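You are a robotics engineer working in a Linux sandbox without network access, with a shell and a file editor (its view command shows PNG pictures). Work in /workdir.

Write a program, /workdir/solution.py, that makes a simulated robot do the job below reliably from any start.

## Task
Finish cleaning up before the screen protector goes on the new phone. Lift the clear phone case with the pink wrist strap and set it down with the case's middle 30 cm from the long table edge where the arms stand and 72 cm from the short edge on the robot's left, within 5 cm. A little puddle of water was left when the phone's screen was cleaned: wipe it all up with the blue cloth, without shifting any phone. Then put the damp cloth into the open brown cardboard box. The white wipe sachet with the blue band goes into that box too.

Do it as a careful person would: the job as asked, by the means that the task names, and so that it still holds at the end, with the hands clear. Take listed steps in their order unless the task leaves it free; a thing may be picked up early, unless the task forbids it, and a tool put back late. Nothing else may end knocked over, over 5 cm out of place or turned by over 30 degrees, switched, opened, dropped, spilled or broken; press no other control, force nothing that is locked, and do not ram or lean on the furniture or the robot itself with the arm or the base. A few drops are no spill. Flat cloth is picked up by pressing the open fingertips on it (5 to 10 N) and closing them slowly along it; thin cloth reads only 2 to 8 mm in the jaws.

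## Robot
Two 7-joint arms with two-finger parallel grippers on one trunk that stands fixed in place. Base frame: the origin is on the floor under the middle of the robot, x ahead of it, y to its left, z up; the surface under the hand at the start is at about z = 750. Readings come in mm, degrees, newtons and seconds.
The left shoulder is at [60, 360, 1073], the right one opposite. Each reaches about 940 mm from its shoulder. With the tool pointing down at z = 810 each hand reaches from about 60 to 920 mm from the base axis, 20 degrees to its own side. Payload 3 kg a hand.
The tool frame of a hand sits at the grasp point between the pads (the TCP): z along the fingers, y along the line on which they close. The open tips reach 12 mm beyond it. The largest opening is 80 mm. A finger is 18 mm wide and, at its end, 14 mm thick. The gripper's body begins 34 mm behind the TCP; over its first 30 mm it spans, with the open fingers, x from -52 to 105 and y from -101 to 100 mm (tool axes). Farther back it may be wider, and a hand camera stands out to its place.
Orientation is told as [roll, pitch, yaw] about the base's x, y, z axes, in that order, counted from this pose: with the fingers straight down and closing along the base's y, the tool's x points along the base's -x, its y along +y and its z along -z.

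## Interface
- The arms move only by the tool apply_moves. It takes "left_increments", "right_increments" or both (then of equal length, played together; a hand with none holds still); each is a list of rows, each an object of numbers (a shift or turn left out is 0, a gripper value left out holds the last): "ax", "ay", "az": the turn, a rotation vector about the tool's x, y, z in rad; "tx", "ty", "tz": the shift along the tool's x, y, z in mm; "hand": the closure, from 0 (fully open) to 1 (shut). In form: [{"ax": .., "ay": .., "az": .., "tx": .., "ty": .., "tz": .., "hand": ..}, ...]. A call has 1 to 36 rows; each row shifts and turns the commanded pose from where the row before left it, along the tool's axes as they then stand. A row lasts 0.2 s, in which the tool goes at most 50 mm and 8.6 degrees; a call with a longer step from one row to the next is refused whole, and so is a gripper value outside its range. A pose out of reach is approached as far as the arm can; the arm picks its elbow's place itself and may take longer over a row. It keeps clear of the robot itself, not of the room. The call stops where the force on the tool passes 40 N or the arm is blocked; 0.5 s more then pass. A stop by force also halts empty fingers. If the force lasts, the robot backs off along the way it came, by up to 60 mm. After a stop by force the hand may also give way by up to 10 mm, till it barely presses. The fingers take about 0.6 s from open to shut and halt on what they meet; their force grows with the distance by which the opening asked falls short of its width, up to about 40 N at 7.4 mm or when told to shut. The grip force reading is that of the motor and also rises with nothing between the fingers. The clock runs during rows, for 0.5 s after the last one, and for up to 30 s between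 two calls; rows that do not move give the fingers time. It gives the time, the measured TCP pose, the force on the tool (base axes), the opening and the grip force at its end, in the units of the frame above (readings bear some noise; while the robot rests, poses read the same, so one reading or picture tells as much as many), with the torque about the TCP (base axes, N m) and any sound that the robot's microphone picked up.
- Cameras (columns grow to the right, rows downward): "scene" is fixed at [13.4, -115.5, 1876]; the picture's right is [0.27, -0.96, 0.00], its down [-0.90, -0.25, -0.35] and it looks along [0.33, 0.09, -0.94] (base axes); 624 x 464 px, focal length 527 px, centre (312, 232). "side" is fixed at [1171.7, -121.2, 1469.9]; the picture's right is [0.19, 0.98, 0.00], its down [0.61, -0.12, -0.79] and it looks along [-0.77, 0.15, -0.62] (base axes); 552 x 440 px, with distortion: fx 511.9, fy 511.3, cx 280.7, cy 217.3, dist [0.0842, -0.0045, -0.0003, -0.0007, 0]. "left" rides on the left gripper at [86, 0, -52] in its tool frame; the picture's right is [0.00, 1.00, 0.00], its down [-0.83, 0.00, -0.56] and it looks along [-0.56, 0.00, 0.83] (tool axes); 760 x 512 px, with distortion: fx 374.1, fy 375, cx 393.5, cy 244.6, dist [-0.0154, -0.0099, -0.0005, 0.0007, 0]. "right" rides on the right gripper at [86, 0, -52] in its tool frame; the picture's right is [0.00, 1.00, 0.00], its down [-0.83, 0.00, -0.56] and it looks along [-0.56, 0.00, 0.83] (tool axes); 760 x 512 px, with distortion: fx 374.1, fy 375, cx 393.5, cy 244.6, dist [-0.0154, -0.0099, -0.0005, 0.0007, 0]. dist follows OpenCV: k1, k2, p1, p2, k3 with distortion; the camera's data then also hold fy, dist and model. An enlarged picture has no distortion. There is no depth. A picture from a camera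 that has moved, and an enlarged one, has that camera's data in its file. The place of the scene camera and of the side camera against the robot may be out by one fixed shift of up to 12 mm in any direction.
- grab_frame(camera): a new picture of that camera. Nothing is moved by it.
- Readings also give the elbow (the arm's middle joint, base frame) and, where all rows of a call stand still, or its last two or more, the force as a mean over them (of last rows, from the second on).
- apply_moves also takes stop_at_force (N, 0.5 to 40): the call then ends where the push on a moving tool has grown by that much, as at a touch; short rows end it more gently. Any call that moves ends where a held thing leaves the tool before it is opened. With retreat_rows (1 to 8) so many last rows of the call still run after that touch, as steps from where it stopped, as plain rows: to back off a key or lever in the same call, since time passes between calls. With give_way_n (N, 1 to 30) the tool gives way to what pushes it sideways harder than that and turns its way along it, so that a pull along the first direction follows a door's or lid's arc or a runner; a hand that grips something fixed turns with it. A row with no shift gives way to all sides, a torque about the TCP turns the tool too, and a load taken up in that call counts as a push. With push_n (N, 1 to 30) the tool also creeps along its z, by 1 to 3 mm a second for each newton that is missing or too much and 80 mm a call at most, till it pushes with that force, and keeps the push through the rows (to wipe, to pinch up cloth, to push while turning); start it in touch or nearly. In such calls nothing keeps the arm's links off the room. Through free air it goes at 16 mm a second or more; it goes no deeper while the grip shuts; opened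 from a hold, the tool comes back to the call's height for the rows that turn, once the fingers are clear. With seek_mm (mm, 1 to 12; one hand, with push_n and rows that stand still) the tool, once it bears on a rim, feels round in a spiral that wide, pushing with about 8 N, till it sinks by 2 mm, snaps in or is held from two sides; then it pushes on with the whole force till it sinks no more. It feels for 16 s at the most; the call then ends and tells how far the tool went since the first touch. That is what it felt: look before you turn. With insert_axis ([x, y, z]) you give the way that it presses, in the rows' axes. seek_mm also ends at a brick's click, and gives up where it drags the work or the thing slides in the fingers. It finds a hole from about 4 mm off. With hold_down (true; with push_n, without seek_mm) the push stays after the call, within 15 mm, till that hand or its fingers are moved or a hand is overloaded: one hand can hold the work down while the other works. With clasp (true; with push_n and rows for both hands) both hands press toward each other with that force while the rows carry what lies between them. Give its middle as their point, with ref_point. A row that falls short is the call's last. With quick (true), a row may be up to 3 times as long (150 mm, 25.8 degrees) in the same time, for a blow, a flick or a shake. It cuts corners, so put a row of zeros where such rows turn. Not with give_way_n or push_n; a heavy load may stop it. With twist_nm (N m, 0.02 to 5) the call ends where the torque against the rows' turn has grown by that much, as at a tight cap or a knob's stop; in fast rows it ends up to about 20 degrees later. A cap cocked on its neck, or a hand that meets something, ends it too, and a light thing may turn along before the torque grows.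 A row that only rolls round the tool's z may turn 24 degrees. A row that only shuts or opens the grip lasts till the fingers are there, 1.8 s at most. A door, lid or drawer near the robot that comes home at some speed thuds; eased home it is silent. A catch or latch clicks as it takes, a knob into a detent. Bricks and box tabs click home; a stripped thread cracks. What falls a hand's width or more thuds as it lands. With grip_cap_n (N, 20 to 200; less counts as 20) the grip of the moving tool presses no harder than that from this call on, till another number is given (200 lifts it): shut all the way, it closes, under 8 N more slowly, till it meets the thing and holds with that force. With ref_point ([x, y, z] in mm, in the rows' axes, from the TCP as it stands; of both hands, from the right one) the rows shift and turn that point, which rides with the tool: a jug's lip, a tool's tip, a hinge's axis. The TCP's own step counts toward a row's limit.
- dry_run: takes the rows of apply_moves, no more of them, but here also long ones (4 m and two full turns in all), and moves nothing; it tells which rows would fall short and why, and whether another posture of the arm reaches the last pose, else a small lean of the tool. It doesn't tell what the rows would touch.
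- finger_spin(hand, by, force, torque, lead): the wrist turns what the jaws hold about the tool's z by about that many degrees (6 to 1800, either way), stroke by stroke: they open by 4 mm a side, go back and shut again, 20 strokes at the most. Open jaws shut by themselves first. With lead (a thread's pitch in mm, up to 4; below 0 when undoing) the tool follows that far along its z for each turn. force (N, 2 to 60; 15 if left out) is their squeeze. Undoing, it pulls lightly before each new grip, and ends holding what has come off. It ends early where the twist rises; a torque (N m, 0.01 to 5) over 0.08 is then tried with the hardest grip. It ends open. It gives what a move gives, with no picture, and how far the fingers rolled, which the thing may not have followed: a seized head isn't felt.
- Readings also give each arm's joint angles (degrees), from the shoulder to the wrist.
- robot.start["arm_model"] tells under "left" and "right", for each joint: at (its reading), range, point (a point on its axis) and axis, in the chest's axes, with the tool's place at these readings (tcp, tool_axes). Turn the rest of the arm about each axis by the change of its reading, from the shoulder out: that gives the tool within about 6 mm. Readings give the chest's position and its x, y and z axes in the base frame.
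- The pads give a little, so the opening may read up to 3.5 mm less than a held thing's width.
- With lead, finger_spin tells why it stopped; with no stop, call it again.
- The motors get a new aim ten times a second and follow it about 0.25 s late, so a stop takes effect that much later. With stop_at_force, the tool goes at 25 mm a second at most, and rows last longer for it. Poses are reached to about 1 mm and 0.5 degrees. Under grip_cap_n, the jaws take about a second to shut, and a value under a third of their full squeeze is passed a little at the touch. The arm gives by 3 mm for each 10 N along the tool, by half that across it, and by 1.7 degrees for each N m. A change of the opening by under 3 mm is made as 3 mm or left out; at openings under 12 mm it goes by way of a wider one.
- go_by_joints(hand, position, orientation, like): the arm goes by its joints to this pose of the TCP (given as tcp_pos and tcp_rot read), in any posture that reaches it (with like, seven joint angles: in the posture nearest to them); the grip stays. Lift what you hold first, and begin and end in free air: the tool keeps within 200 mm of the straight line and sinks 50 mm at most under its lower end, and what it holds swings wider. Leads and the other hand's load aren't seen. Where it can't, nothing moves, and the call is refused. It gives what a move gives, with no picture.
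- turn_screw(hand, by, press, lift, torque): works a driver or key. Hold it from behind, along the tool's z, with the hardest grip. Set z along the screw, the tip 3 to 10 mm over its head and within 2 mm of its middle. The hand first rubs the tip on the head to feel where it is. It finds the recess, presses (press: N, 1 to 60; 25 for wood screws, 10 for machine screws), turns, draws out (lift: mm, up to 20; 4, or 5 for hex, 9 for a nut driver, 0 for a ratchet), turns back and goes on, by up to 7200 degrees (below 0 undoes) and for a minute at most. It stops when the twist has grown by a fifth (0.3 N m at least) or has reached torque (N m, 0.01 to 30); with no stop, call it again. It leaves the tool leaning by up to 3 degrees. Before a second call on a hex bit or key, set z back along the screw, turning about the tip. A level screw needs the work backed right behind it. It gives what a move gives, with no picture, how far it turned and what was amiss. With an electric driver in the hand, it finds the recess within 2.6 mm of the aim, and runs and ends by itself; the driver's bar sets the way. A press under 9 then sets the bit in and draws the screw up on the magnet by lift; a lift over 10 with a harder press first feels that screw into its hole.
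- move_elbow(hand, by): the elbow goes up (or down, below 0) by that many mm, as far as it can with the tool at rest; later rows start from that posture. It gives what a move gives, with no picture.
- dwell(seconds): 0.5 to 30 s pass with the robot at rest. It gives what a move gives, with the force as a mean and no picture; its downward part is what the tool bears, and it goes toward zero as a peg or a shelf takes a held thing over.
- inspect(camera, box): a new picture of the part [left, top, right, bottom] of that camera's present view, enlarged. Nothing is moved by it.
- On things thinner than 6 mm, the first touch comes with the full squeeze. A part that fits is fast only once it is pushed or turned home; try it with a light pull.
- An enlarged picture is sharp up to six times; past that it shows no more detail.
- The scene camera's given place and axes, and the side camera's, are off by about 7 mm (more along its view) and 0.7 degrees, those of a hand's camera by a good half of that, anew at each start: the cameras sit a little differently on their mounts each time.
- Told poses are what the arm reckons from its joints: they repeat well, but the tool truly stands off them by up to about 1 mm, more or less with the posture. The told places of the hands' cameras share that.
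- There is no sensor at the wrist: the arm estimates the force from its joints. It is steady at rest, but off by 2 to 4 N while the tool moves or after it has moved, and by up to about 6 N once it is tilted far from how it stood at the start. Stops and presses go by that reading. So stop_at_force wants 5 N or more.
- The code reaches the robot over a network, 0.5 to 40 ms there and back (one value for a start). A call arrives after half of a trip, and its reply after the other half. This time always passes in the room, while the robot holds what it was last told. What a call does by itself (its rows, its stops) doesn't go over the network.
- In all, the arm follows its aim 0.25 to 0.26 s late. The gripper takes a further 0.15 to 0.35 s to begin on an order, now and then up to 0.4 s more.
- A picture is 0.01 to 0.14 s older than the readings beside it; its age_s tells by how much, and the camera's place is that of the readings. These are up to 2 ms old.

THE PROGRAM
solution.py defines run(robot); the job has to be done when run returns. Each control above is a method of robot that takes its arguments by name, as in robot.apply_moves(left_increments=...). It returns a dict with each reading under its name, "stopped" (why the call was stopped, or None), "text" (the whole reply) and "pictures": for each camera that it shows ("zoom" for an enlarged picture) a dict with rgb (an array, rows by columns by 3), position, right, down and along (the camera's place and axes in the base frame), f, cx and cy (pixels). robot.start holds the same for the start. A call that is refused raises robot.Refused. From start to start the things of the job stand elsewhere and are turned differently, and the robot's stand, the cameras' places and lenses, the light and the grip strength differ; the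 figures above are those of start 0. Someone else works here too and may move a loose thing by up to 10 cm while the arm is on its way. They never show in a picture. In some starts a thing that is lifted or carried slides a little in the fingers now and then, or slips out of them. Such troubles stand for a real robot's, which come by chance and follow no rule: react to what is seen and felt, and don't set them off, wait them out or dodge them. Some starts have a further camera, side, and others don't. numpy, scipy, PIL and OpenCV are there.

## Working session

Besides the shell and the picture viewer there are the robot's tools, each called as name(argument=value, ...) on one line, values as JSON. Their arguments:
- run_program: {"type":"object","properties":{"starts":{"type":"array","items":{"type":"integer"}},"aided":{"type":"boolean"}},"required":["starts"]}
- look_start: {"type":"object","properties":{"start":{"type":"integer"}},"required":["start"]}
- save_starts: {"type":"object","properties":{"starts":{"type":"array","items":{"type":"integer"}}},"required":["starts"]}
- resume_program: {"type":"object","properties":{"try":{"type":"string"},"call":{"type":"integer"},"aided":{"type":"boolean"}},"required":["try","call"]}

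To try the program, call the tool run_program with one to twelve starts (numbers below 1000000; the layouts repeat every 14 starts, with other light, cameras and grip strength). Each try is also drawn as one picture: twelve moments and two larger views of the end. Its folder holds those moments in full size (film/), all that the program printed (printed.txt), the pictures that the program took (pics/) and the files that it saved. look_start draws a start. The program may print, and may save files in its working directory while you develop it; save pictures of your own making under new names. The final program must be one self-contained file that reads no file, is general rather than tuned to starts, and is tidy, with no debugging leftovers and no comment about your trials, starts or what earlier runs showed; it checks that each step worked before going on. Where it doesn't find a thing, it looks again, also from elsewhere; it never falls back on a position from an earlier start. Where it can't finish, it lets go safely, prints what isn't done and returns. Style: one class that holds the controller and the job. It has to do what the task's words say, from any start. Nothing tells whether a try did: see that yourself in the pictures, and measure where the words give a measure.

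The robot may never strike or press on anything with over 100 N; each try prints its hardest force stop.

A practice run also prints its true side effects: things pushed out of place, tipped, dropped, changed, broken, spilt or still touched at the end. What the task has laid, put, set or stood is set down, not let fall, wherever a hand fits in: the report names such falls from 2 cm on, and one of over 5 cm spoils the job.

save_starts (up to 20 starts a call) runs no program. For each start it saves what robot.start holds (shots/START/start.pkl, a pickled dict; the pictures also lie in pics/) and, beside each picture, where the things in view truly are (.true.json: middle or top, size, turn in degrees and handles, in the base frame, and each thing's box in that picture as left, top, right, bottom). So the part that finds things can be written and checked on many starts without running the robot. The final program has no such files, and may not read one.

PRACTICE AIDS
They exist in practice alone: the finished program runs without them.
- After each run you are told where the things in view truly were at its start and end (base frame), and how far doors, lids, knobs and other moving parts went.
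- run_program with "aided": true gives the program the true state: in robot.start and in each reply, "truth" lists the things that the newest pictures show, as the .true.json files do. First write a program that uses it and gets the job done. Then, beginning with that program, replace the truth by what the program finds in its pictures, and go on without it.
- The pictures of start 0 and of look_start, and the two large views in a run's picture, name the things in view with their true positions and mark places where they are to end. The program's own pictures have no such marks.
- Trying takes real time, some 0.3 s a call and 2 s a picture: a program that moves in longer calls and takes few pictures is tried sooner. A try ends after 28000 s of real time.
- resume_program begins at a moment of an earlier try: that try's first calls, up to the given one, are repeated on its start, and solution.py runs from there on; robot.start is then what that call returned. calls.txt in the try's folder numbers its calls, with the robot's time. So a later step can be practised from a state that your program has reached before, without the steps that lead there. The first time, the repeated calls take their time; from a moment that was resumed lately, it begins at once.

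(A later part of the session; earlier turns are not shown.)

View /workdir/view/m1.png

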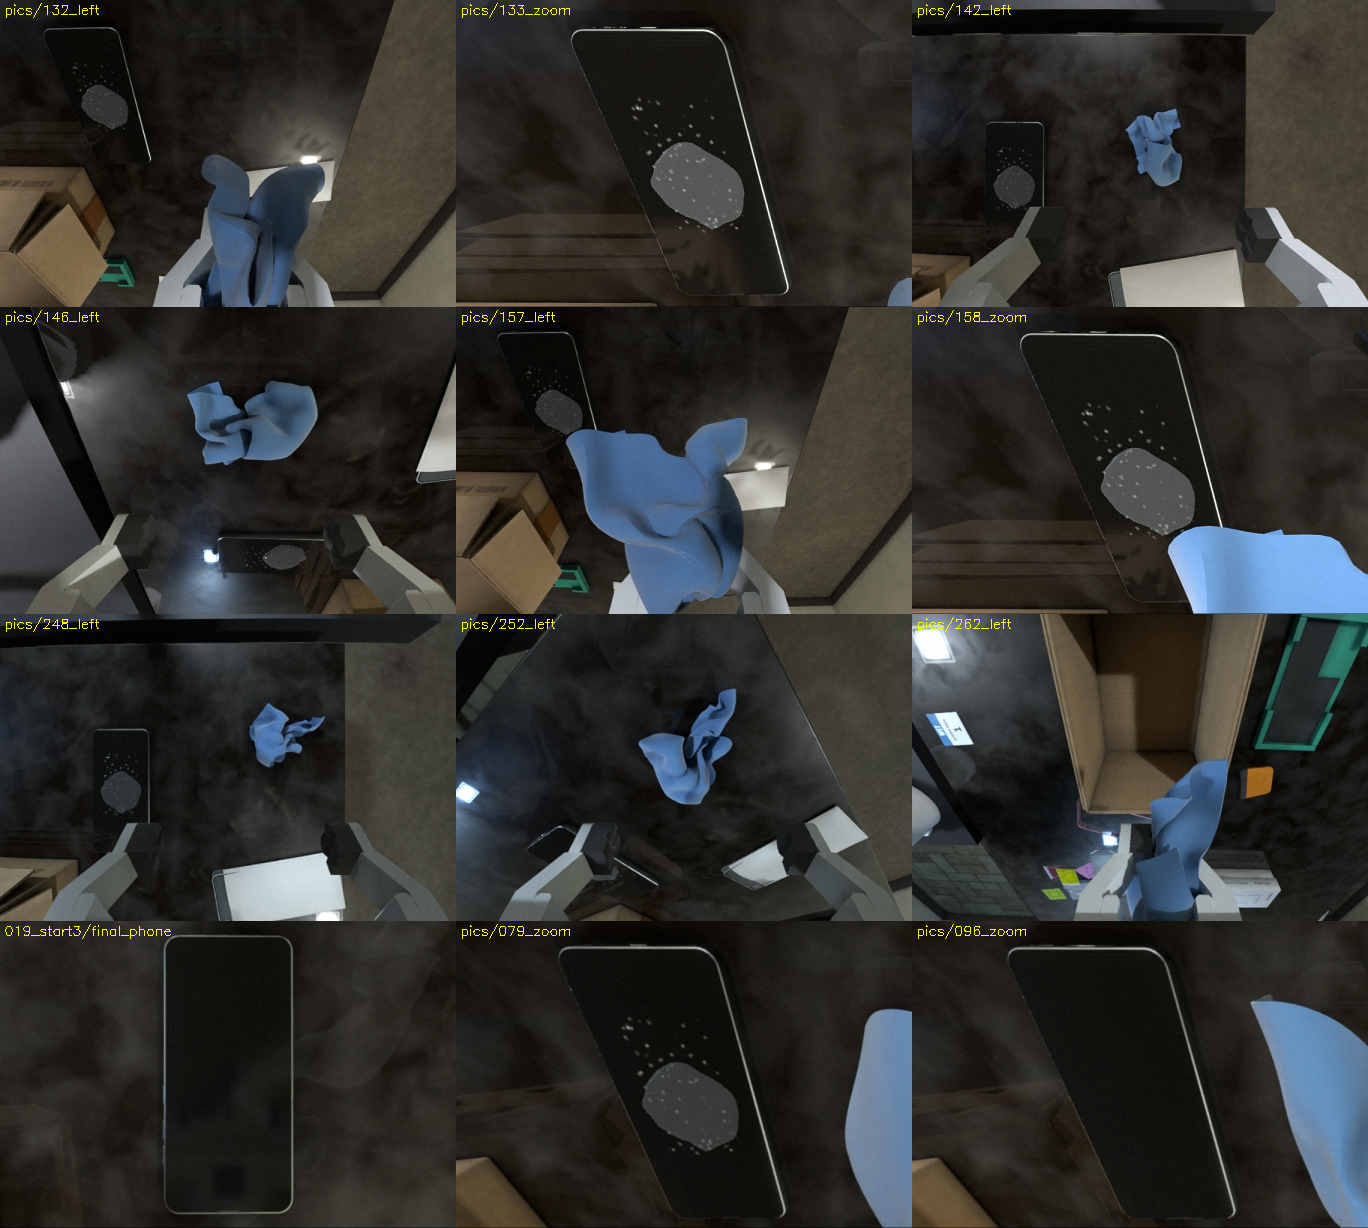

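```bash
cd /workdir && ls && wc -l src/*.py && cat build.sh && cat src/a_head.py src/b_motion.py
```

```text
__pycache__
build.sh
dev
pics
runs
shots
solution.py
src
start0
tools_overview.py
view
  201 src/a_head.py
  137 src/b_motion.py
  378 src/c_vision.py
  452 src/d_job.py
 1168 total
#!/bin/sh
cd /workdir
if [ "$1" = trace ]; then cat src/[a-z]_*.py dev/trace.py > solution.py; else cat src/[a-z]_*.py > solution.py; fi
python3 -m py_compile solution.py && wc -l solution.py
"""Clear the desk before a screen protector goes on.

The case is moved to its place, the puddle is wiped off the phone, and the cloth and the wet-wipe
sachet go into the box. Everything is found with the two hand cameras. Lengths are in mm and angles
in degrees; a "pose" on the table is (x, y, heading) in the base frame.
"""
import itertools

import cv2
import numpy as np
from scipy import ndimage
from scipy.spatial.transform import Rotation


class DeskCleanup:
    """Controller, vision and job. A step that goes wrong raises RuntimeError and is tried again."""

    # Heights.
    TABLE = 750.0
    TIP = 12.0
    ON_TABLE = TABLE + TIP
    RIM = TABLE + 130.0
    OVER_BOX = RIM + 45.0
    SCREEN = TABLE + 10.0

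    # The robot.
    SHOULDER = {"left": np.array([60.0, 360.0]), "right": np.array([60.0, -360.0])}
    PARK = {"left": ((330.0, 650.0, 1150.0), 30.0), "right": ((330.0, -650.0, 1150.0), -30.0)}
    WRIST_MIDDLE = {"left": -45.0, "right": 45.0}
    WRIST_SWING = 145.0
    WRIST_HEIGHT = 207.0
    REACH = (250.0, 775.0)
    CAMERA_PLACE = np.array([86.0, 0.0, -52.0])
    CAMERA_AXIS = np.array([-0.56, 0.0, 0.83])
    CAMERA_DOWN_PITCH = 34.0
    HAND_BLOCKS = (
        ((-10, 10), (-56, 56), (-32, 12)),
        ((-20, 20), (-102, 102), (-108, -32)),
        ((-53, -28), (-16, 16), (-80, -37)),
        ((74, 108), (-14, 14), (-80, -41)),
        ((-45, 45), (-45, 45), (-230, -105)),
        ((-25, 25), (-90, 90), (-155, -112)),
    )

    # The things, as half sizes along and across their heading.
    CASE = (86.0, 42.0)
    CASE_WALL = 41.0
    STRAP_LENGTH = 115.0
    PHONE = (82.0, 38.0)
    SACHET = (25.0, 27.5)
    SACHET_BAND = 16.0
    BOX_RIM = np.array([105.0, 77.5])
    BOX_FLAPS = np.array([122.5, 94.0])
    FLAP_DROP = 73.0
    CLOTH = (76.0, 76.0)

    # The job.
    GOAL_FROM_EDGES = (300.0, -720.0)
    GOAL_TOLERANCE = 24.0
    BOX_MARGIN = 14.0
    SEAT_ANGLE = 32.0
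    CASE_CARRY = TABLE + 165.0
    CASE_GLIDE = 60.0
    RELEASE = RIM - 24.0
    ATTEMPTS = 7
    SURVEY = (("left", (380.0, 250.0), 520.0, 0.0), ("left", (620.0, 200.0), 560.0, 12.0),
              ("right", (380.0, -250.0), 520.0, 0.0), ("right", (620.0, -250.0), 560.0, 12.0))

    def __init__(self, robot):
        self.robot = robot
        self.state = robot.start
        self.hand_points = np.array([
            point for block in self.HAND_BLOCKS for point in itertools.product(
                *(np.linspace(low, high, int(np.ceil((high - low) / 25)) + 1) for low, high in block))])
        self.camera_errors = {}
        self.surveys = 0
        self.table = None
        self.box = None
        self.clutter = None
        self.puddle = None
        self.places = {}
        self.grips = {}
        self.taken = set()

    # ------------------------------------------------------------------ geometry

    @staticmethod
    def axes(yaw, pitch=0.0, roll=0.0):
        """The tool's axes as columns; a positive pitch raises the camera's side."""
        turn = Rotation.from_euler("xyz", [roll, pitch, yaw], degrees=True)
        return turn.as_matrix() @ np.diag([-1.0, 1.0, -1.0])

    @staticmethod
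    def spin(angle):
        cos, sin = np.cos(np.radians(angle)), np.sin(np.radians(angle))
        return np.array([[cos, -sin], [sin, cos]])

    @staticmethod
    def wrap(angle, period=360.0):
        return (angle + period / 2) % period - period / 2

    @staticmethod
    def at_height(points, z):
        points = np.asarray(points, float)
        return np.concatenate([points, np.full(points.shape[:-1] + (1,), float(z))], axis=-1)

    @staticmethod
    def corners(half):
        return np.array([[1, 1], [1, -1], [-1, -1], [-1, 1]]) * np.asarray(half)

    @staticmethod
    def lattice(along, across):
        return np.stack(np.meshgrid(along, across, indexing="ij"), axis=-1)

    @staticmethod
    def gap(first, second):
        return float(np.hypot(first[0] - second[0], first[1] - second[1]))

    @staticmethod
    def bearing(vectors):
        return np.degrees(np.arctan2(vectors[..., 1], vectors[..., 0]))

    def to_base(self, pose, points):
        return np.asarray(points, float) @ self.spin(pose[2]).T + np.asarray(pose[:2])

    def to_local(self, pose, points):
        return (np.asarray(points, float) - np.asarray(pose[:2])) @ self.spin(pose[2])

    def outside(self, pose, half, points, radius=0.0):
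        """Signed distance of points from a rounded rectangle, below zero inside it."""
        excess = np.abs(self.to_local(pose, points)) - np.asarray(half) + radius
        return np.linalg.norm(np.maximum(excess, 0), axis=-1) + np.minimum(excess.max(-1), 0) - radius

    def on_table(self, points):
        """How far points lie inside the table's near and left edges."""
        local = self.to_local(self.table, points)
        return np.minimum(local[..., 0], -local[..., 1])

    def from_box(self, points):
        """Distance of points in space from the box, whose flaps hang outward from its rim."""
        above = points[..., 2] - self.RIM
        flare = np.clip(-above / self.FLAP_DROP, 0, 1) * (self.BOX_FLAPS - self.BOX_RIM).max()
        aside = self.outside(self.box, self.BOX_RIM, points[..., :2]) - flare
        return np.where(above > 0, np.hypot(np.maximum(aside, 0), above), aside)

    def from_things(self, points, but=()):
        """Distance of points on the table from the known flat things."""
        nearest = np.full(np.shape(points)[:-1], np.inf)
        for name, half in (("phone", self.PHONE), ("sachet", self.SACHET), ("cloth", self.CLOTH),
                           ("case", self.CASE)):
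            if name in self.places and name not in but:
                distance = self.outside(self.places[name], half, points)
                nearest = np.minimum(nearest, np.abs(distance) if name == "case" else distance)
        return nearest

    def hand_clearance(self, position, yaw, pitch=0.0):
        """Distance between the box and the hand, for one TCP position or an array of them."""
        body = self.hand_points @ self.axes(yaw, pitch).T
        return self.from_box(np.asarray(position, float)[..., None, :] + body).min(-1)

    def wrist_turn(self, hand, position, yaw):
        """How far a yaw lies from the middle of the wrist's range at that position, and that middle."""
        middle = self.bearing(np.asarray(position, float)[..., :2] - self.SHOULDER[hand]) + self.WRIST_MIDDLE[hand]
        return self.wrap(yaw - middle), middle

    def reaches(self, hand, position, yaw, pitch=0.0):
        wrist = np.asarray(position, float) - self.WRIST_HEIGHT * self.axes(yaw, pitch)[:, 2]
        span = np.linalg.norm(wrist[..., :2] - self.SHOULDER[hand], axis=-1)
        turn = self.wrist_turn(hand, position, yaw)[0]
        return (span >= self.REACH[0]) & (span <= self.REACH[1]) & (np.abs(turn) <= self.WRIST_SWING)

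    def fits(self, hand, position, yaw, pitch=0.0, margin=BOX_MARGIN):
        return self.reaches(hand, position, yaw, pitch) & (self.hand_clearance(position, yaw, pitch) > margin)

    def easiest_yaw(self, hand, positions, yaws, margin=BOX_MARGIN):
        """Of the yaws that fit at all these positions, the one that turns the wrist least."""
        yaws = [yaw for yaw in yaws if np.all(self.fits(hand, positions, yaw, margin=margin))]
        return min(yaws, key=lambda yaw: np.abs(self.wrist_turn(hand, positions, yaw)[0]).max(), default=None)

    def round_box(self, start, end, margin):
        """Points that lead from start to end past the box on the robot's side."""
        line = np.linspace(start, end, 40)
        if self.outside(self.box, self.BOX_RIM, line[4:-4]).min() > margin:
            return []
        rays = np.array([self.spin(angle)[:, 0] for angle in np.arange(22.5, 360, 45)])
        ring = self.to_base(self.box, np.sign(rays) * self.BOX_RIM + 1.1 * margin * rays)
        course = (*(start + end) / 2, self.bearing(end - start))
        side = np.sign(self.to_local(course, (0.0, self.box[1]))[1])
        points = np.vstack([start, end, ring[side * self.to_local(course, ring)[:, 1] > 5]])
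        hull = [points[index] for index in cv2.convexHull(points.astype(np.float32), returnPoints=False).ravel()
                if index > 1]
        return sorted(hull, key=lambda point: -abs(self.bearing(self.to_local(course, point))))

    @staticmethod
    def nearest_hand(place):
        return "left" if place[1] > 0 else "right"

    @staticmethod
    def other_hand(hand):
        return "right" if hand == "left" else "left"

    # ------------------------------------------------------------------ motion

    def position(self, hand):
        return np.array(self.state[hand + "_tcp_pos"], float)

    def yaw(self, hand):
        return self.state[hand + "_tcp_rot"][2]

    def pitch(self, hand):
        return self.state[hand + "_tcp_rot"][1]

    def opening(self, hand):
        return self.state[hand + "_opening"]

    def holds(self, hand):
        """Whether the jaws still read the width of the thing that they took."""
        return hand in self.grips and self.opening(hand) > self.grips[hand]["least"]

    def play(self, hand, rows, **options):
        """Run rows on one arm and return why they stopped early, if they did."""
        for first in range(0, len(rows), 36):
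            self.state = self.robot.apply_moves(**{hand + "_increments": rows[first:first + 36]}, **options)
            if self.state["stopped"]:
                break
        stopped = self.state["stopped"]
        if hand in self.grips:
            if stopped and "left the tool" in stopped:
                self.state = self.robot.dwell(seconds=1.0)
            if not self.holds(hand):
                name = self.grips.pop(hand)["name"]
                self.places[name] = np.array([*self.position(hand)[:2], 0.0])
                raise RuntimeError("the %s slipped out of the fingers" % name)
        return stopped

    def path_rows(self, hand, target, yaw, pitch, step):
        """Rows for a straight move that starts and ends gently and keeps the wrist in its range."""
        start = self.position(hand)
        roll0, pitch0, yaw0 = self.state[hand + "_tcp_rot"]
        first = np.array([sum(self.wrist_turn(hand, start, yaw0)), pitch0, roll0])
        last = np.array([sum(self.wrist_turn(hand, target, yaw)), pitch, 0.0])
        count = int(np.ceil(max(np.linalg.norm(target - start) / step, np.linalg.norm(last - first) / 8, 1)))
        shares = np.array([0.5] + [1.0] * (count - 1) + [0.5] if count > 1 else [1.0])
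        rows, frame, done = [], self.axes(*first), 0.0
        for share in shares / shares.sum():
            done += share
            following = self.axes(*(first + (last - first) * done))
            shift = frame.T @ (target - start) * share
            turn = Rotation.from_matrix(frame.T @ following).as_rotvec()
            rows.append(dict(zip(("tx", "ty", "tz", "ax", "ay", "az"), map(float, (*shift, *turn)))))
            frame = following
        return rows

    def move(self, hand, target, yaw=None, pitch=0.0, step=45.0, opening=None):
        """Move in a straight line through free air and check the arrival."""
        target = np.array(target, float)
        yaw = self.yaw(hand) if yaw is None else yaw
        for _ in range(3):
            rows = self.path_rows(hand, target, yaw, pitch, step)
            if opening is not None:
                rows[0]["hand"] = 1 - opening / 80
            stopped = self.play(hand, rows)
            if stopped and "left the tool" not in stopped:
                raise RuntimeError("the %s arm was stopped: %s" % (hand, stopped))
            if np.linalg.norm(self.position(hand) - target) < 6 and abs(self.wrap(self.yaw(hand) - yaw)) < 4:
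                return
        raise RuntimeError("the %s hand does not reach its aim" % hand)

    def rise(self, hand, z, step=35.0):
        here = self.position(hand)
        if here[2] < z - 3:
            self.move(hand, (here[0], here[1], z), pitch=self.pitch(hand), step=step)

    def park(self, hand):
        place, yaw = self.PARK[hand]
        if np.linalg.norm(self.position(hand) - place) > 20:
            self.rise(hand, self.OVER_BOX + 40)
            self.move(hand, place, yaw, opening=80.0)

    def travel(self, hand, target, yaw, pitch=0.0, opening=None):
        """Go up, across and down, so that the hand and what hangs from it pass over the box."""
        self.park(self.other_hand(hand))
        clear = self.OVER_BOX + (self.grips[hand]["hang"] if hand in self.grips else 0)
        step = 30.0 if hand in self.grips else 45.0
        self.rise(hand, clear, step)
        self.move(hand, (target[0], target[1], max(target[2], clear)), yaw, pitch, step, opening)
        if target[2] < clear:
            self.move(hand, target, yaw, pitch, step=30.0)

    def shift_rows(self, hand, shift, step):
        """Rows for a shift in base axes from the commanded pose, which keeps a push as it is."""
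        count = max(1, int(np.ceil(np.linalg.norm(shift) / step)))
        local = self.axes(*self.state[hand + "_tcp_rot"][::-1]).T @ np.array(shift, float) / count
        return [dict(zip(("tx", "ty", "tz"), map(float, local))) for _ in range(count)]

    def touch_down(self, hand, lowest, step=1.0):
        """Sink slowly until the hand bears on something, at most to that height."""
        for _ in range(3):
            depth = self.position(hand)[2] - lowest
            stopped = self.play(hand, self.shift_rows(hand, (0, 0, -depth), step), stop_at_force=5)
            if not stopped:
                raise RuntimeError("the %s hand met nothing on its way down" % hand)
            if "as much as was asked" in stopped:
                return self.position(hand)[2]
        raise RuntimeError("the %s hand could not touch down gently" % hand)

    def set_jaws(self, hand, opening):
        self.grips.pop(hand, None)
        self.play(hand, [{"hand": 1 - opening / 80}, {}])

    def take(self, hand, name, least, most, hang):
        """Note a thing as held if the jaws read a fitting width."""
        if not least < self.opening(hand) < most:
            raise RuntimeError("the jaws missed the %s" % name)
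        self.grips[hand] = {"name": name, "least": least, "hang": hang,
                            "from": self.position(hand), "yaw": self.yaw(hand)}
        self.taken.add(name)

    def recover(self):
        """Put back what is still held, then free the fingers and raise both hands."""
        for hand in self.SHOULDER:
            try:
                if self.holds(hand):
                    grip = self.grips[hand]
                    if self.gap(self.position(hand), grip["from"]) > 30:
                        self.rise(hand, self.RIM + 160)
                        self.move(hand, (*grip["from"][:2], self.RIM + 160), grip["yaw"])
                    self.move(hand, grip["from"] + (0, 0, 15), grip["yaw"], step=20.0)
                    self.touch_down(hand, self.ON_TABLE - 4)
            except (RuntimeError, self.robot.Refused) as trouble:
                print("While putting back:", trouble)
            try:
                if self.position(hand)[2] < self.OVER_BOX - 3 or hand in self.grips:
                    self.set_jaws(hand, min(80.0, max(self.opening(hand) + 20, 30.0)))
                    self.rise(hand, self.OVER_BOX, step=20.0)
            except (RuntimeError, self.robot.Refused) as trouble:
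                print("While backing off:", trouble)
```

```bash
cd /workdir && cat src/c_vision.py
```

```text
    # ------------------------------------------------------------------ pictures

    @staticmethod
    def project(picture, points):
        """Pixel positions of points in the base frame."""
        ray = np.asarray(points, float) - picture["position"]
        depth = np.maximum(ray @ picture["along"], 1.0)
        x = np.clip(ray @ picture["right"] / depth, -1.6, 1.6)
        y = np.clip(ray @ picture["down"] / depth, -1.6, 1.6)
        if picture.get("dist") is not None:
            k1, k2, p1, p2, k3 = picture["dist"]
            r = x * x + y * y
            gain = 1 + r * (k1 + r * (k2 + r * k3))
            x, y = (x * gain + 2 * p1 * x * y + p2 * (r + 2 * x * x),
                    y * gain + 2 * p2 * x * y + p1 * (r + 2 * y * y))
        return np.stack([picture["cx"] + picture["f"] * x,
                         picture["cy"] + picture.get("fy", picture["f"]) * y], axis=-1)

    def silhouette(self, picture, points):
        """Mask of the convex body spanned by points in the base frame."""
        mask = np.zeros(picture["rgb"].shape[:2], np.uint8)
        hull = cv2.convexHull(np.round(self.project(picture, points) * 8).astype(np.int32))
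        return cv2.fillConvexPoly(mask, hull, 1, shift=3) > 0

    def prepare(self, picture, hand):
        """Correct the camera's place and add which pixels the fingers leave free."""
        picture = dict(picture)
        error = self.camera_errors.get(hand, (0.0, 0.0))
        picture["position"] = picture["position"] - error[0] * picture["right"] - error[1] * picture["down"]
        half = self.opening(hand) / 2
        frame = self.axes(*self.state[hand + "_tcp_rot"][::-1])
        outline = np.array([(x, half + y, z) for x in (-13, 14)
                            for y, z in ((-5, 16), (19, 16), (-5, -34), (32, -34))])
        picture["free"] = ~np.any([self.silhouette(picture, self.position(hand) + outline * (1, side, 1) @ frame.T)
                                   for side in (-1, 1)], axis=0)
        return picture

    def grab(self, hand):
        return self.prepare(self.robot.grab_frame(camera=hand)["pictures"][hand], hand)

    def enlarge(self, hand, picture, points):
        """An enlarged picture of the part of the present view that shows these points."""
        pixels = self.project(picture, points)
        size = picture["rgb"].shape[1::-1]
        low, high = np.clip(pixels.min(0), 0, size).astype(int), np.clip(pixels.max(0), 0, size).astype(int)
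        if (high - low).min() < 30:
            return picture
        reply = self.robot.inspect(camera=hand, box=[*map(int, low), *map(int, high)])
        return self.prepare(reply["pictures"]["zoom"], hand)

    def viewpoint(self, place, distance, tilt, yaw):
        """TCP position, yaw and pitch that aim the camera at a place, straight down or tilted forward."""
        pitch = self.CAMERA_DOWN_PITCH - tilt
        frame = self.axes(yaw, pitch)
        camera = self.at_height(place[:2], self.TABLE) - distance * frame @ self.CAMERA_AXIS
        return camera - frame @ self.CAMERA_PLACE, yaw, pitch

    def look(self, hand, place, distance, tilt=0.0, yaw=0.0):
        self.travel(hand, *self.viewpoint(place, distance, tilt, yaw), opening=80.0)
        return self.grab(hand)

    def look_at(self, hand, place, distance):
        """Look at a place from as nearly above it as the arm comfortably gets."""
        arm = np.array(place[:2]) - self.SHOULDER[hand]
        toward = self.bearing(arm)
        for tilt, yaw in ((0, 0), (0, toward + 2 * self.WRIST_MIDDLE[hand]), (12, toward), (24, toward)):
            position, _, pitch = self.viewpoint(place, distance, tilt, yaw)
            if self.reaches(hand, position, yaw, pitch):
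                break
        return self.look(hand, place, distance, tilt, yaw)

    def top_view(self, picture, pose, half, z, res):
        """The level z as seen from above, with rows along the pose's heading and columns across it."""
        grid = self.lattice(*(np.arange(-reach, reach + res / 2, res) for reach in half))
        points = self.to_base(pose, grid)
        pixels = self.project(picture, self.at_height(points, z)).astype(np.float32)
        source = picture["rgb"].astype(np.float32)
        pixels_per_cell = res * picture["f"] / max(picture["position"][2] - z, 50.0)
        if pixels_per_cell > 1.2:
            source = cv2.GaussianBlur(source, (0, 0), 0.35 * pixels_per_cell)
        rgb = cv2.remap(source, pixels, None, cv2.INTER_LINEAR, borderMode=cv2.BORDER_REPLICATE)
        free = cv2.remap(picture["free"].astype(np.uint8), pixels, None, cv2.INTER_NEAREST) > 0
        return {"rgb": rgb, "free": free, "points": points, "grid": grid, "res": res}

    @staticmethod
    def disc(size):
        size = max(3, int(round(size)) | 1)
        return cv2.getStructuringElement(cv2.MORPH_ELLIPSE, (size, size))

    @staticmethod
    def blueness(rgb):
        red, green, blue = rgb[..., 0], rgb[..., 1], rgb[..., 2]
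        lead = np.minimum((blue - red) / (blue + red + 60) - 0.14, 2 * (blue - green) / (blue + green + 60) - 0.04)
        return np.clip(lead / 0.08, 0, 1)

    @staticmethod
    def pinkness(rgb):
        return ((rgb[..., 0] + rgb[..., 2]) / 2 - rgb[..., 1]) / (rgb.mean(-1) + 30)

    @staticmethod
    def edges(view, level, weak):
        """Direction of rising brightness, of length near 1 on any edge stronger than `weak` a cell."""
        smooth = cv2.GaussianBlur(np.log(level + 15), (0, 0), 0.9)
        rise = np.stack(np.gradient(smooth))
        return rise / np.sqrt((rise ** 2).sum(0) + weak ** 2) * view["free"]

    # ------------------------------------------------------------------ finding the things

    def evidence(self, name, view):
        """Maps of what speaks for the outline of that thing."""
        rgb = view["rgb"]
        if name == "case":
            pink = self.pinkness(cv2.GaussianBlur(rgb, (0, 0), max(0.7, 1.2 / view["res"])))
            ridge = cv2.morphologyEx(pink, cv2.MORPH_TOPHAT, self.disc(15 / view["res"]))
            return [np.clip((ridge - 0.015) / 0.05, 0, 1) * view["free"]]
        if name == "puddle":
            return self.edges(view, rgb.mean(-1), 0.04)
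        if name == "phone":
            along, across = self.edges(view, rgb.mean(-1), 0.03)
            return [along ** 2 - across ** 2, 2 * along * across]
        return [*self.edges(view, rgb[..., 2], 0.05), self.blueness(rgb) * view["free"]]

    def template(self, name, heading, res):
        """Filters that go with the maps of evidence; a full match scores about 1.

        A puddle is round, so its radius stands in for the heading.
        """
        half, radius = {"case": (np.subtract(self.CASE, 1), 11), "phone": (self.PHONE, 9),
                        "puddle": ((heading, heading), heading)}.get(name, (self.SACHET, 0))
        cells = int((np.hypot(*half) + 10) / res)
        grid = self.lattice(*[np.arange(-cells, cells + 1) * res] * 2)
        distance = self.outside((0, 0, heading), half, grid, radius)
        width = max(0.8 * res, 1.3)
        line = np.exp(-0.5 * (distance / width) ** 2)
        line /= line.sum()
        along, across = np.gradient(distance, res)
        if name == "case":
            flanks = np.exp(-0.5 * ((np.abs(distance) - 8) / width) ** 2)
            return [line - 0.7 * flanks / flanks.sum()]
        if name == "puddle":
            return [-line * along, -line * across]
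        if name == "phone":
            return [line * (along ** 2 - across ** 2), line * 2 * along * across]
        inside = distance < -1
        band = inside & (self.to_local((0, 0, heading), grid)[..., 0] > half[0] - self.SACHET_BAND)
        body = inside & ~band
        if name == "sachet back":
            return [-line * along, -line * across, -0.5 * inside / inside.sum()]
        return [-0.6 * line * along, -0.6 * line * across, 0.5 * (band / band.sum() - body / body.sum())]

    def match(self, name, picture, centre, reach, headings, res, z, count=1):
        """The best few poses of a thing within reach of a centre, each with its score."""
        border = 106 if name in ("case", "phone") else 48
        view = self.top_view(picture, (centre[0], centre[1], 0), np.add(reach, border), z, res)
        maps = [layer.astype(np.float32) for layer in self.evidence(name, view)]
        scores = np.array([sum(cv2.filter2D(layer, -1, kernel.astype(np.float32), borderType=cv2.BORDER_CONSTANT)
                               for layer, kernel in zip(maps, self.template(name, heading, res)))
                           for heading in headings])
        allowed = (np.abs(view["grid"]) <= reach).all(-1) & (self.on_table(view["points"]) > -15)
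        best = np.where(allowed, scores.max(0), -1)
        found = []
        for _ in range(count):
            cell = np.unravel_index(best.argmax(), best.shape)
            place = view["points"][cell]
            found.append((best[cell], np.array([*place, headings[scores[:, cell[0], cell[1]].argmax()]])))
            best[np.linalg.norm(view["points"] - place, axis=-1) < 40] = -1
        return found

    def search_area(self, picture, near, reach):
        """Centre and reach of a search: round a place, or all that the picture shows of the table."""
        return (near, (reach, reach)) if near is not None else (picture["position"], (400, 520))

    def candidates(self, name, picture, near, z, least, reach=130):
        """Well fitting poses of a thing, best first."""
        headings = np.arange(0, 360, 10) if name.startswith("sachet") else np.arange(0, 180, 4)
        found = []
        for score, pose in self.match(name, picture, *self.search_area(picture, near, reach), headings, 2.0, z, 3):
            if score > 0.6 * least:
                fine = pose[2] + np.arange(-1, 1.01, 0.2) * (headings[1] * 0.75)
                found += self.match(name, picture, pose, (5, 5), fine, 1.0, z)
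        return sorted((item for item in found if item[0] > least), key=lambda item: -item[0])

    def see_case(self, picture, near=None):
        """Pose of the case, heading toward its strap."""
        for score, pose in self.candidates("case", picture, near, self.TABLE + 9, 0.4):
            view = self.top_view(picture, pose, (200, 100), self.TABLE + 5, 2.0)
            pink = self.pinkness(cv2.GaussianBlur(view["rgb"], (0, 0), 1.0))
            strap = (pink > np.median(pink) + 0.045) & view["free"] & (view["rgb"].mean(-1) > 45)
            along = view["grid"][..., 0]
            lead = strap[along > self.CASE[0] + 8].sum() - strap[along < -self.CASE[0] - 8].sum()
            if near is not None and abs(self.wrap(pose[2] - near[2], 180)) < 10 and self.gap(pose, near) < 20:
                lead += 150 * np.cos(np.radians(pose[2] - near[2]))
            return score, np.array([*pose[:2], self.wrap(pose[2] + 180 * (lead < 0))])
        return None

    def see_phone(self, picture, near=None):
        """Pose of the wet phone: the one at its known place, or else the one under a puddle."""
        if near is not None:
            for score, pose in self.candidates("phone", picture, near, self.SCREEN, 0.3, 20):
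                turn = self.wrap(pose[2] - near[2], 180)
                if abs(turn) < 10:
                    return score, np.array([*pose[:2], near[2] + turn])
        area = self.search_area(picture, near, 130)
        for roundness, puddle in self.match("puddle", picture, *area, np.arange(16, 37, 2), 2.0, self.SCREEN, 6):
            if roundness < 0.5:
                break
            for score, pose in self.candidates("phone", picture, puddle, self.SCREEN, 0.3, 55):
                view = self.top_view(picture, pose, np.subtract(self.PHONE, 6), self.SCREEN, 2.0)
                level = np.log(view["rgb"].mean(-1) + 15)
                radius = np.linalg.norm(view["points"] - puddle[:2], axis=-1)
                if radius.min() < 2:
                    glass, water = level[radius > puddle[2] + 6], np.median(level[radius < puddle[2]])
                    if np.percentile(glass, 75) + 0.2 < water < np.percentile(glass, 25) + 1.5:
                        return score + roundness, pose
        return None

    def see_water(self, picture, phone, least):
        """Points of the screen, in the phone's own axes, under grey patches at least that wide."""
        view = self.top_view(picture, phone, np.subtract(self.PHONE, 3), self.SCREEN, 0.5)
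        level = np.log(cv2.GaussianBlur(view["rgb"].mean(-1), (0, 0), 1.5) + 15)
        patches = cv2.morphologyEx(level, cv2.MORPH_OPEN, self.disc(least / 0.5))
        glass = ndimage.grey_opening(patches, size=(151, 1))
        wet = (patches - glass > 0.25) & view["free"] & (self.blueness(view["rgb"]) < 0.5)
        return view["grid"][wet]

    def see_sachet(self, picture, near=None, z=TABLE + 1.5):
        """Pose of the sachet, heading toward its blue band; near its last place also face down."""
        for score, pose in self.candidates("sachet", picture, near, z, 0.6):
            band = self.top_view(picture, (*self.to_base(pose, (17, 0)), pose[2]), (5, 23), z, 1.0)
            if self.blueness(band["rgb"]).mean() > 0.3 and self.is_white(picture, pose, z, (-20, 5)):
                return score, pose
        if near is not None:
            for score, pose in self.candidates("sachet back", picture, near, z, 0.72):
                if all(self.is_white(picture, pose, z, part) for part in ((-21, -12), (-12, 12), (12, 21))):
                    return 0.5 * score, pose
        return None

    def is_white(self, picture, pose, z, part):
        """Whether that stretch of a sachet's face is colourless and lighter than the table round it."""
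        view = self.top_view(picture, pose, (40, 40), z, 1.0)
        along, across = view["grid"][..., 0], np.abs(view["grid"][..., 1])
        face = np.median(view["rgb"][(along > part[0]) & (along < part[1]) & (across < 22)], axis=0)
        around = np.percentile(view["rgb"].mean(-1)[np.abs(view["grid"]).max(-1) > 33], 30)
        return np.ptp(face) < 0.36 * face.max() and face[0] < 1.2 * face[2] and face.mean() > 1.25 * around + 10

    def cloth_patch(self, picture, centre, reach):
        """The largest sharply bounded blue patch, as a top view with its mask."""
        view = self.top_view(picture, (centre[0], centre[1], 0), reach, self.TABLE + 3, 2.0)
        blue = self.blueness(cv2.GaussianBlur(view["rgb"], (0, 0), 1.0)) > 0.6
        blue = cv2.morphologyEx((blue & view["free"]).astype(np.uint8), cv2.MORPH_OPEN, self.disc(5))
        labels, count = ndimage.label(blue)
        tint = view["rgb"][..., 2] - view["rgb"][..., 0]
        for label in 1 + np.argsort(-np.bincount(labels.ravel(), minlength=count + 1)[1:]):
            patch = (labels == label).astype(np.uint8)
            if patch.sum() * 4 < 2000:
                break
            ring = (cv2.dilate(patch, self.disc(13)) > cv2.dilate(patch, self.disc(5))) & view["free"]
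            if ring.any() and np.percentile(tint[ring], 70) < 0.3 * np.median(tint[patch > 0]):
                return dict(view, mask=ndimage.binary_fill_holes(patch))
        return None

    def see_cloth(self, picture, near=None):
        """Pose of the blue cloth, scored by the area that shows."""
        view = self.cloth_patch(picture, *self.search_area(picture, near, 220))
        if view is None:
            return None
        points = view["points"][view["mask"]]
        heading = cv2.minAreaRect(points.astype(np.float32))[2]
        return len(points), np.array([*points.mean(0), self.wrap(heading, 90)])

    def box_outline(self, pose):
        low = self.RIM - self.FLAP_DROP
        levels = ((self.BOX_RIM, self.RIM), (self.BOX_RIM, self.TABLE),
                  ((self.BOX_FLAPS[0], self.BOX_RIM[1]), low), ((self.BOX_RIM[0], self.BOX_FLAPS[1]), low))
        return np.vstack([self.at_height(self.to_base(pose, self.corners(half)), z) for half, z in levels])

    def cardboard(self, picture, near):
        """Per pixel +1 for cardboard brown, -1 for anything else and 0 where the table is not in view."""
        rgb = cv2.GaussianBlur(picture["rgb"].astype(np.float32), (0, 0), 1.5)
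        red, blue = rgb[..., 0], rgb[..., 2]
        rows, columns = np.indices(red.shape)
        rays = (picture["along"] * picture["f"] + np.multiply.outer(columns - picture["cx"], picture["right"])
                + np.multiply.outer(rows - picture["cy"], picture["down"]))
        sink = np.maximum(-rays[..., 2:], 1.0) / (picture["position"][2] - self.TABLE)
        shown = picture["free"] & (self.on_table(picture["position"][:2] + rays[..., :2] / sink) > 8)
        warmth = (red - blue) / (red + blue + 70)
        shown &= self.blueness(rgb) < 0.9
        table = shown if near is None else shown & ~self.silhouette(picture, self.box_outline(near))
        usual = np.percentile(warmth[table], 40) if table.any() else 0.0
        return np.clip((warmth - usual - 0.065) / 0.025, -1, 1) * shown

    def see_box(self, pictures, near=None):
        """Pose of the box, fitted to its brown silhouette."""
        maps = [self.cardboard(picture, near) for picture in pictures]

        def support(pose):
            return sum(brown[self.silhouette(picture, self.box_outline(pose))].sum()
                       for picture, brown in zip(pictures, maps))

        if near is None:
            grid = self.lattice(np.arange(200, 1000, 10.0), np.arange(-700, 700, 10.0))
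            votes = sum(cv2.remap(brown, self.project(picture, self.at_height(grid, self.RIM - 40)).astype(np.float32),
                                  None, cv2.INTER_NEAREST) for picture, brown in zip(pictures, maps))
            votes = cv2.blur(np.where(self.on_table(grid) > 0, votes, -1), (17, 17))
            near = grid[np.unravel_index(votes.argmax(), votes.shape)]
        fits = []
        for heading in (near[2:] if len(near) > 2 else (0, 45, 90, 135)):
            pose = np.array([near[0], near[1], heading], float)
            score = support(pose)
            for step in (16, 8, 4, 2, 1):
                for _ in range(12):
                    trials = pose + np.vstack([np.eye(3), -np.eye(3)]) * (step, step, step / 2)
                    scores = [support(trial) for trial in trials]
                    if max(scores) <= score:
                        break
                    score, pose = max(scores), trials[np.argmax(scores)]
            fits.append((score, pose))
        score, pose = max(fits, key=lambda fit: fit[0])
        seen = sum(np.abs(brown[self.silhouette(picture, self.box_outline(pose))]).sum()
                   for picture, brown in zip(pictures, maps))
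        return pose if seen > 5000 and score > 0.6 * seen else None

    def line_profile(self, picture, pose, half):
        """For each line along the pose's heading, the share of it that shows as an edge."""
        view = self.top_view(picture, pose, half, self.TABLE, 2.0)
        free = cv2.erode(view["free"].astype(np.uint8), self.disc(5)) > 0
        along, across = self.edges(view, view["rgb"][..., :2].mean(-1), 0.03)
        share = ((across ** 2 - along ** 2) * free).sum(0) / np.maximum(free.sum(0), 0.6 * len(free))
        return share, view["points"][len(free) // 2]

    def see_table(self, pictures):
        """Pose of the table's near left corner, from its two edges in the survey pictures."""
        left_edges, near_edges = [], []
        for picture in pictures:
            x, y = picture["position"][:2]
            if y > 0:
                lines = []
                for heading in np.arange(-10, 10.1, 0.5):
                    share, points = self.line_profile(picture, (x + 130, 450, heading), (240, 260))
                    lines.append((share.max(), heading, *points[share.argmax()]))
                if max(lines)[0] > 0.45:
                    left_edges.append(max(lines)[1:])
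        if not left_edges:
            return None
        heading, *on_left = np.mean(left_edges, axis=0)
        for picture in pictures:
            x, y = picture["position"][:2]
            if x < 470:
                middle = np.clip(y, -100, on_left[1] - 330)
                profiles = [self.line_profile(picture, (270, middle, heading - 90 + lean), (320, 110))
                            for lean in (0, -0.5, 0.5, -1, 1)]
                share = np.max([profile[0] for profile in profiles], axis=0)
                peaks = np.flatnonzero((share > 0.55) & (share == ndimage.maximum_filter1d(share, 5)))
                if len(peaks):
                    near_edges.append(profiles[0][1][peaks[-1]])
        if not near_edges:
            return None
        ahead = self.to_local((0, 0, heading), near_edges)[:, 0]
        aside = self.to_local((0, 0, heading), on_left)[1]
        return np.array([*self.to_base((0, 0, heading), (ahead[ahead > ahead.max() - 18].mean(), aside)), heading])

    def see_clutter(self, pictures, centre, reach):
        """A map of the sharp outlines that show on the table in every picture that covers them."""
        seen, marked = False, True
        for picture in pictures:
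            view = self.top_view(picture, (centre[0], centre[1], 0), reach, self.TABLE + 2, 2.0)
            strength = (self.edges(view, view["rgb"].max(-1), 0.09) ** 2).sum(0)
            outline = cv2.dilate((strength > 0.5).astype(np.uint8), self.disc(1 + len(pictures))) > 0
            seen, marked = seen | view["free"], marked & (outline | ~view["free"])
        return {"mask": seen & marked, "origin": view["points"][0, 0]}

    @staticmethod
    def cluttered(clutter, points):
        """The share of these points (along their last but one axis) that lie on clutter."""
        cells = np.round((points - clutter["origin"]) / 2.0).astype(int)
        cells = np.clip(cells, 0, np.subtract(clutter["mask"].shape, 1))
        return clutter["mask"][cells[..., 0], cells[..., 1]].mean(-1)
```

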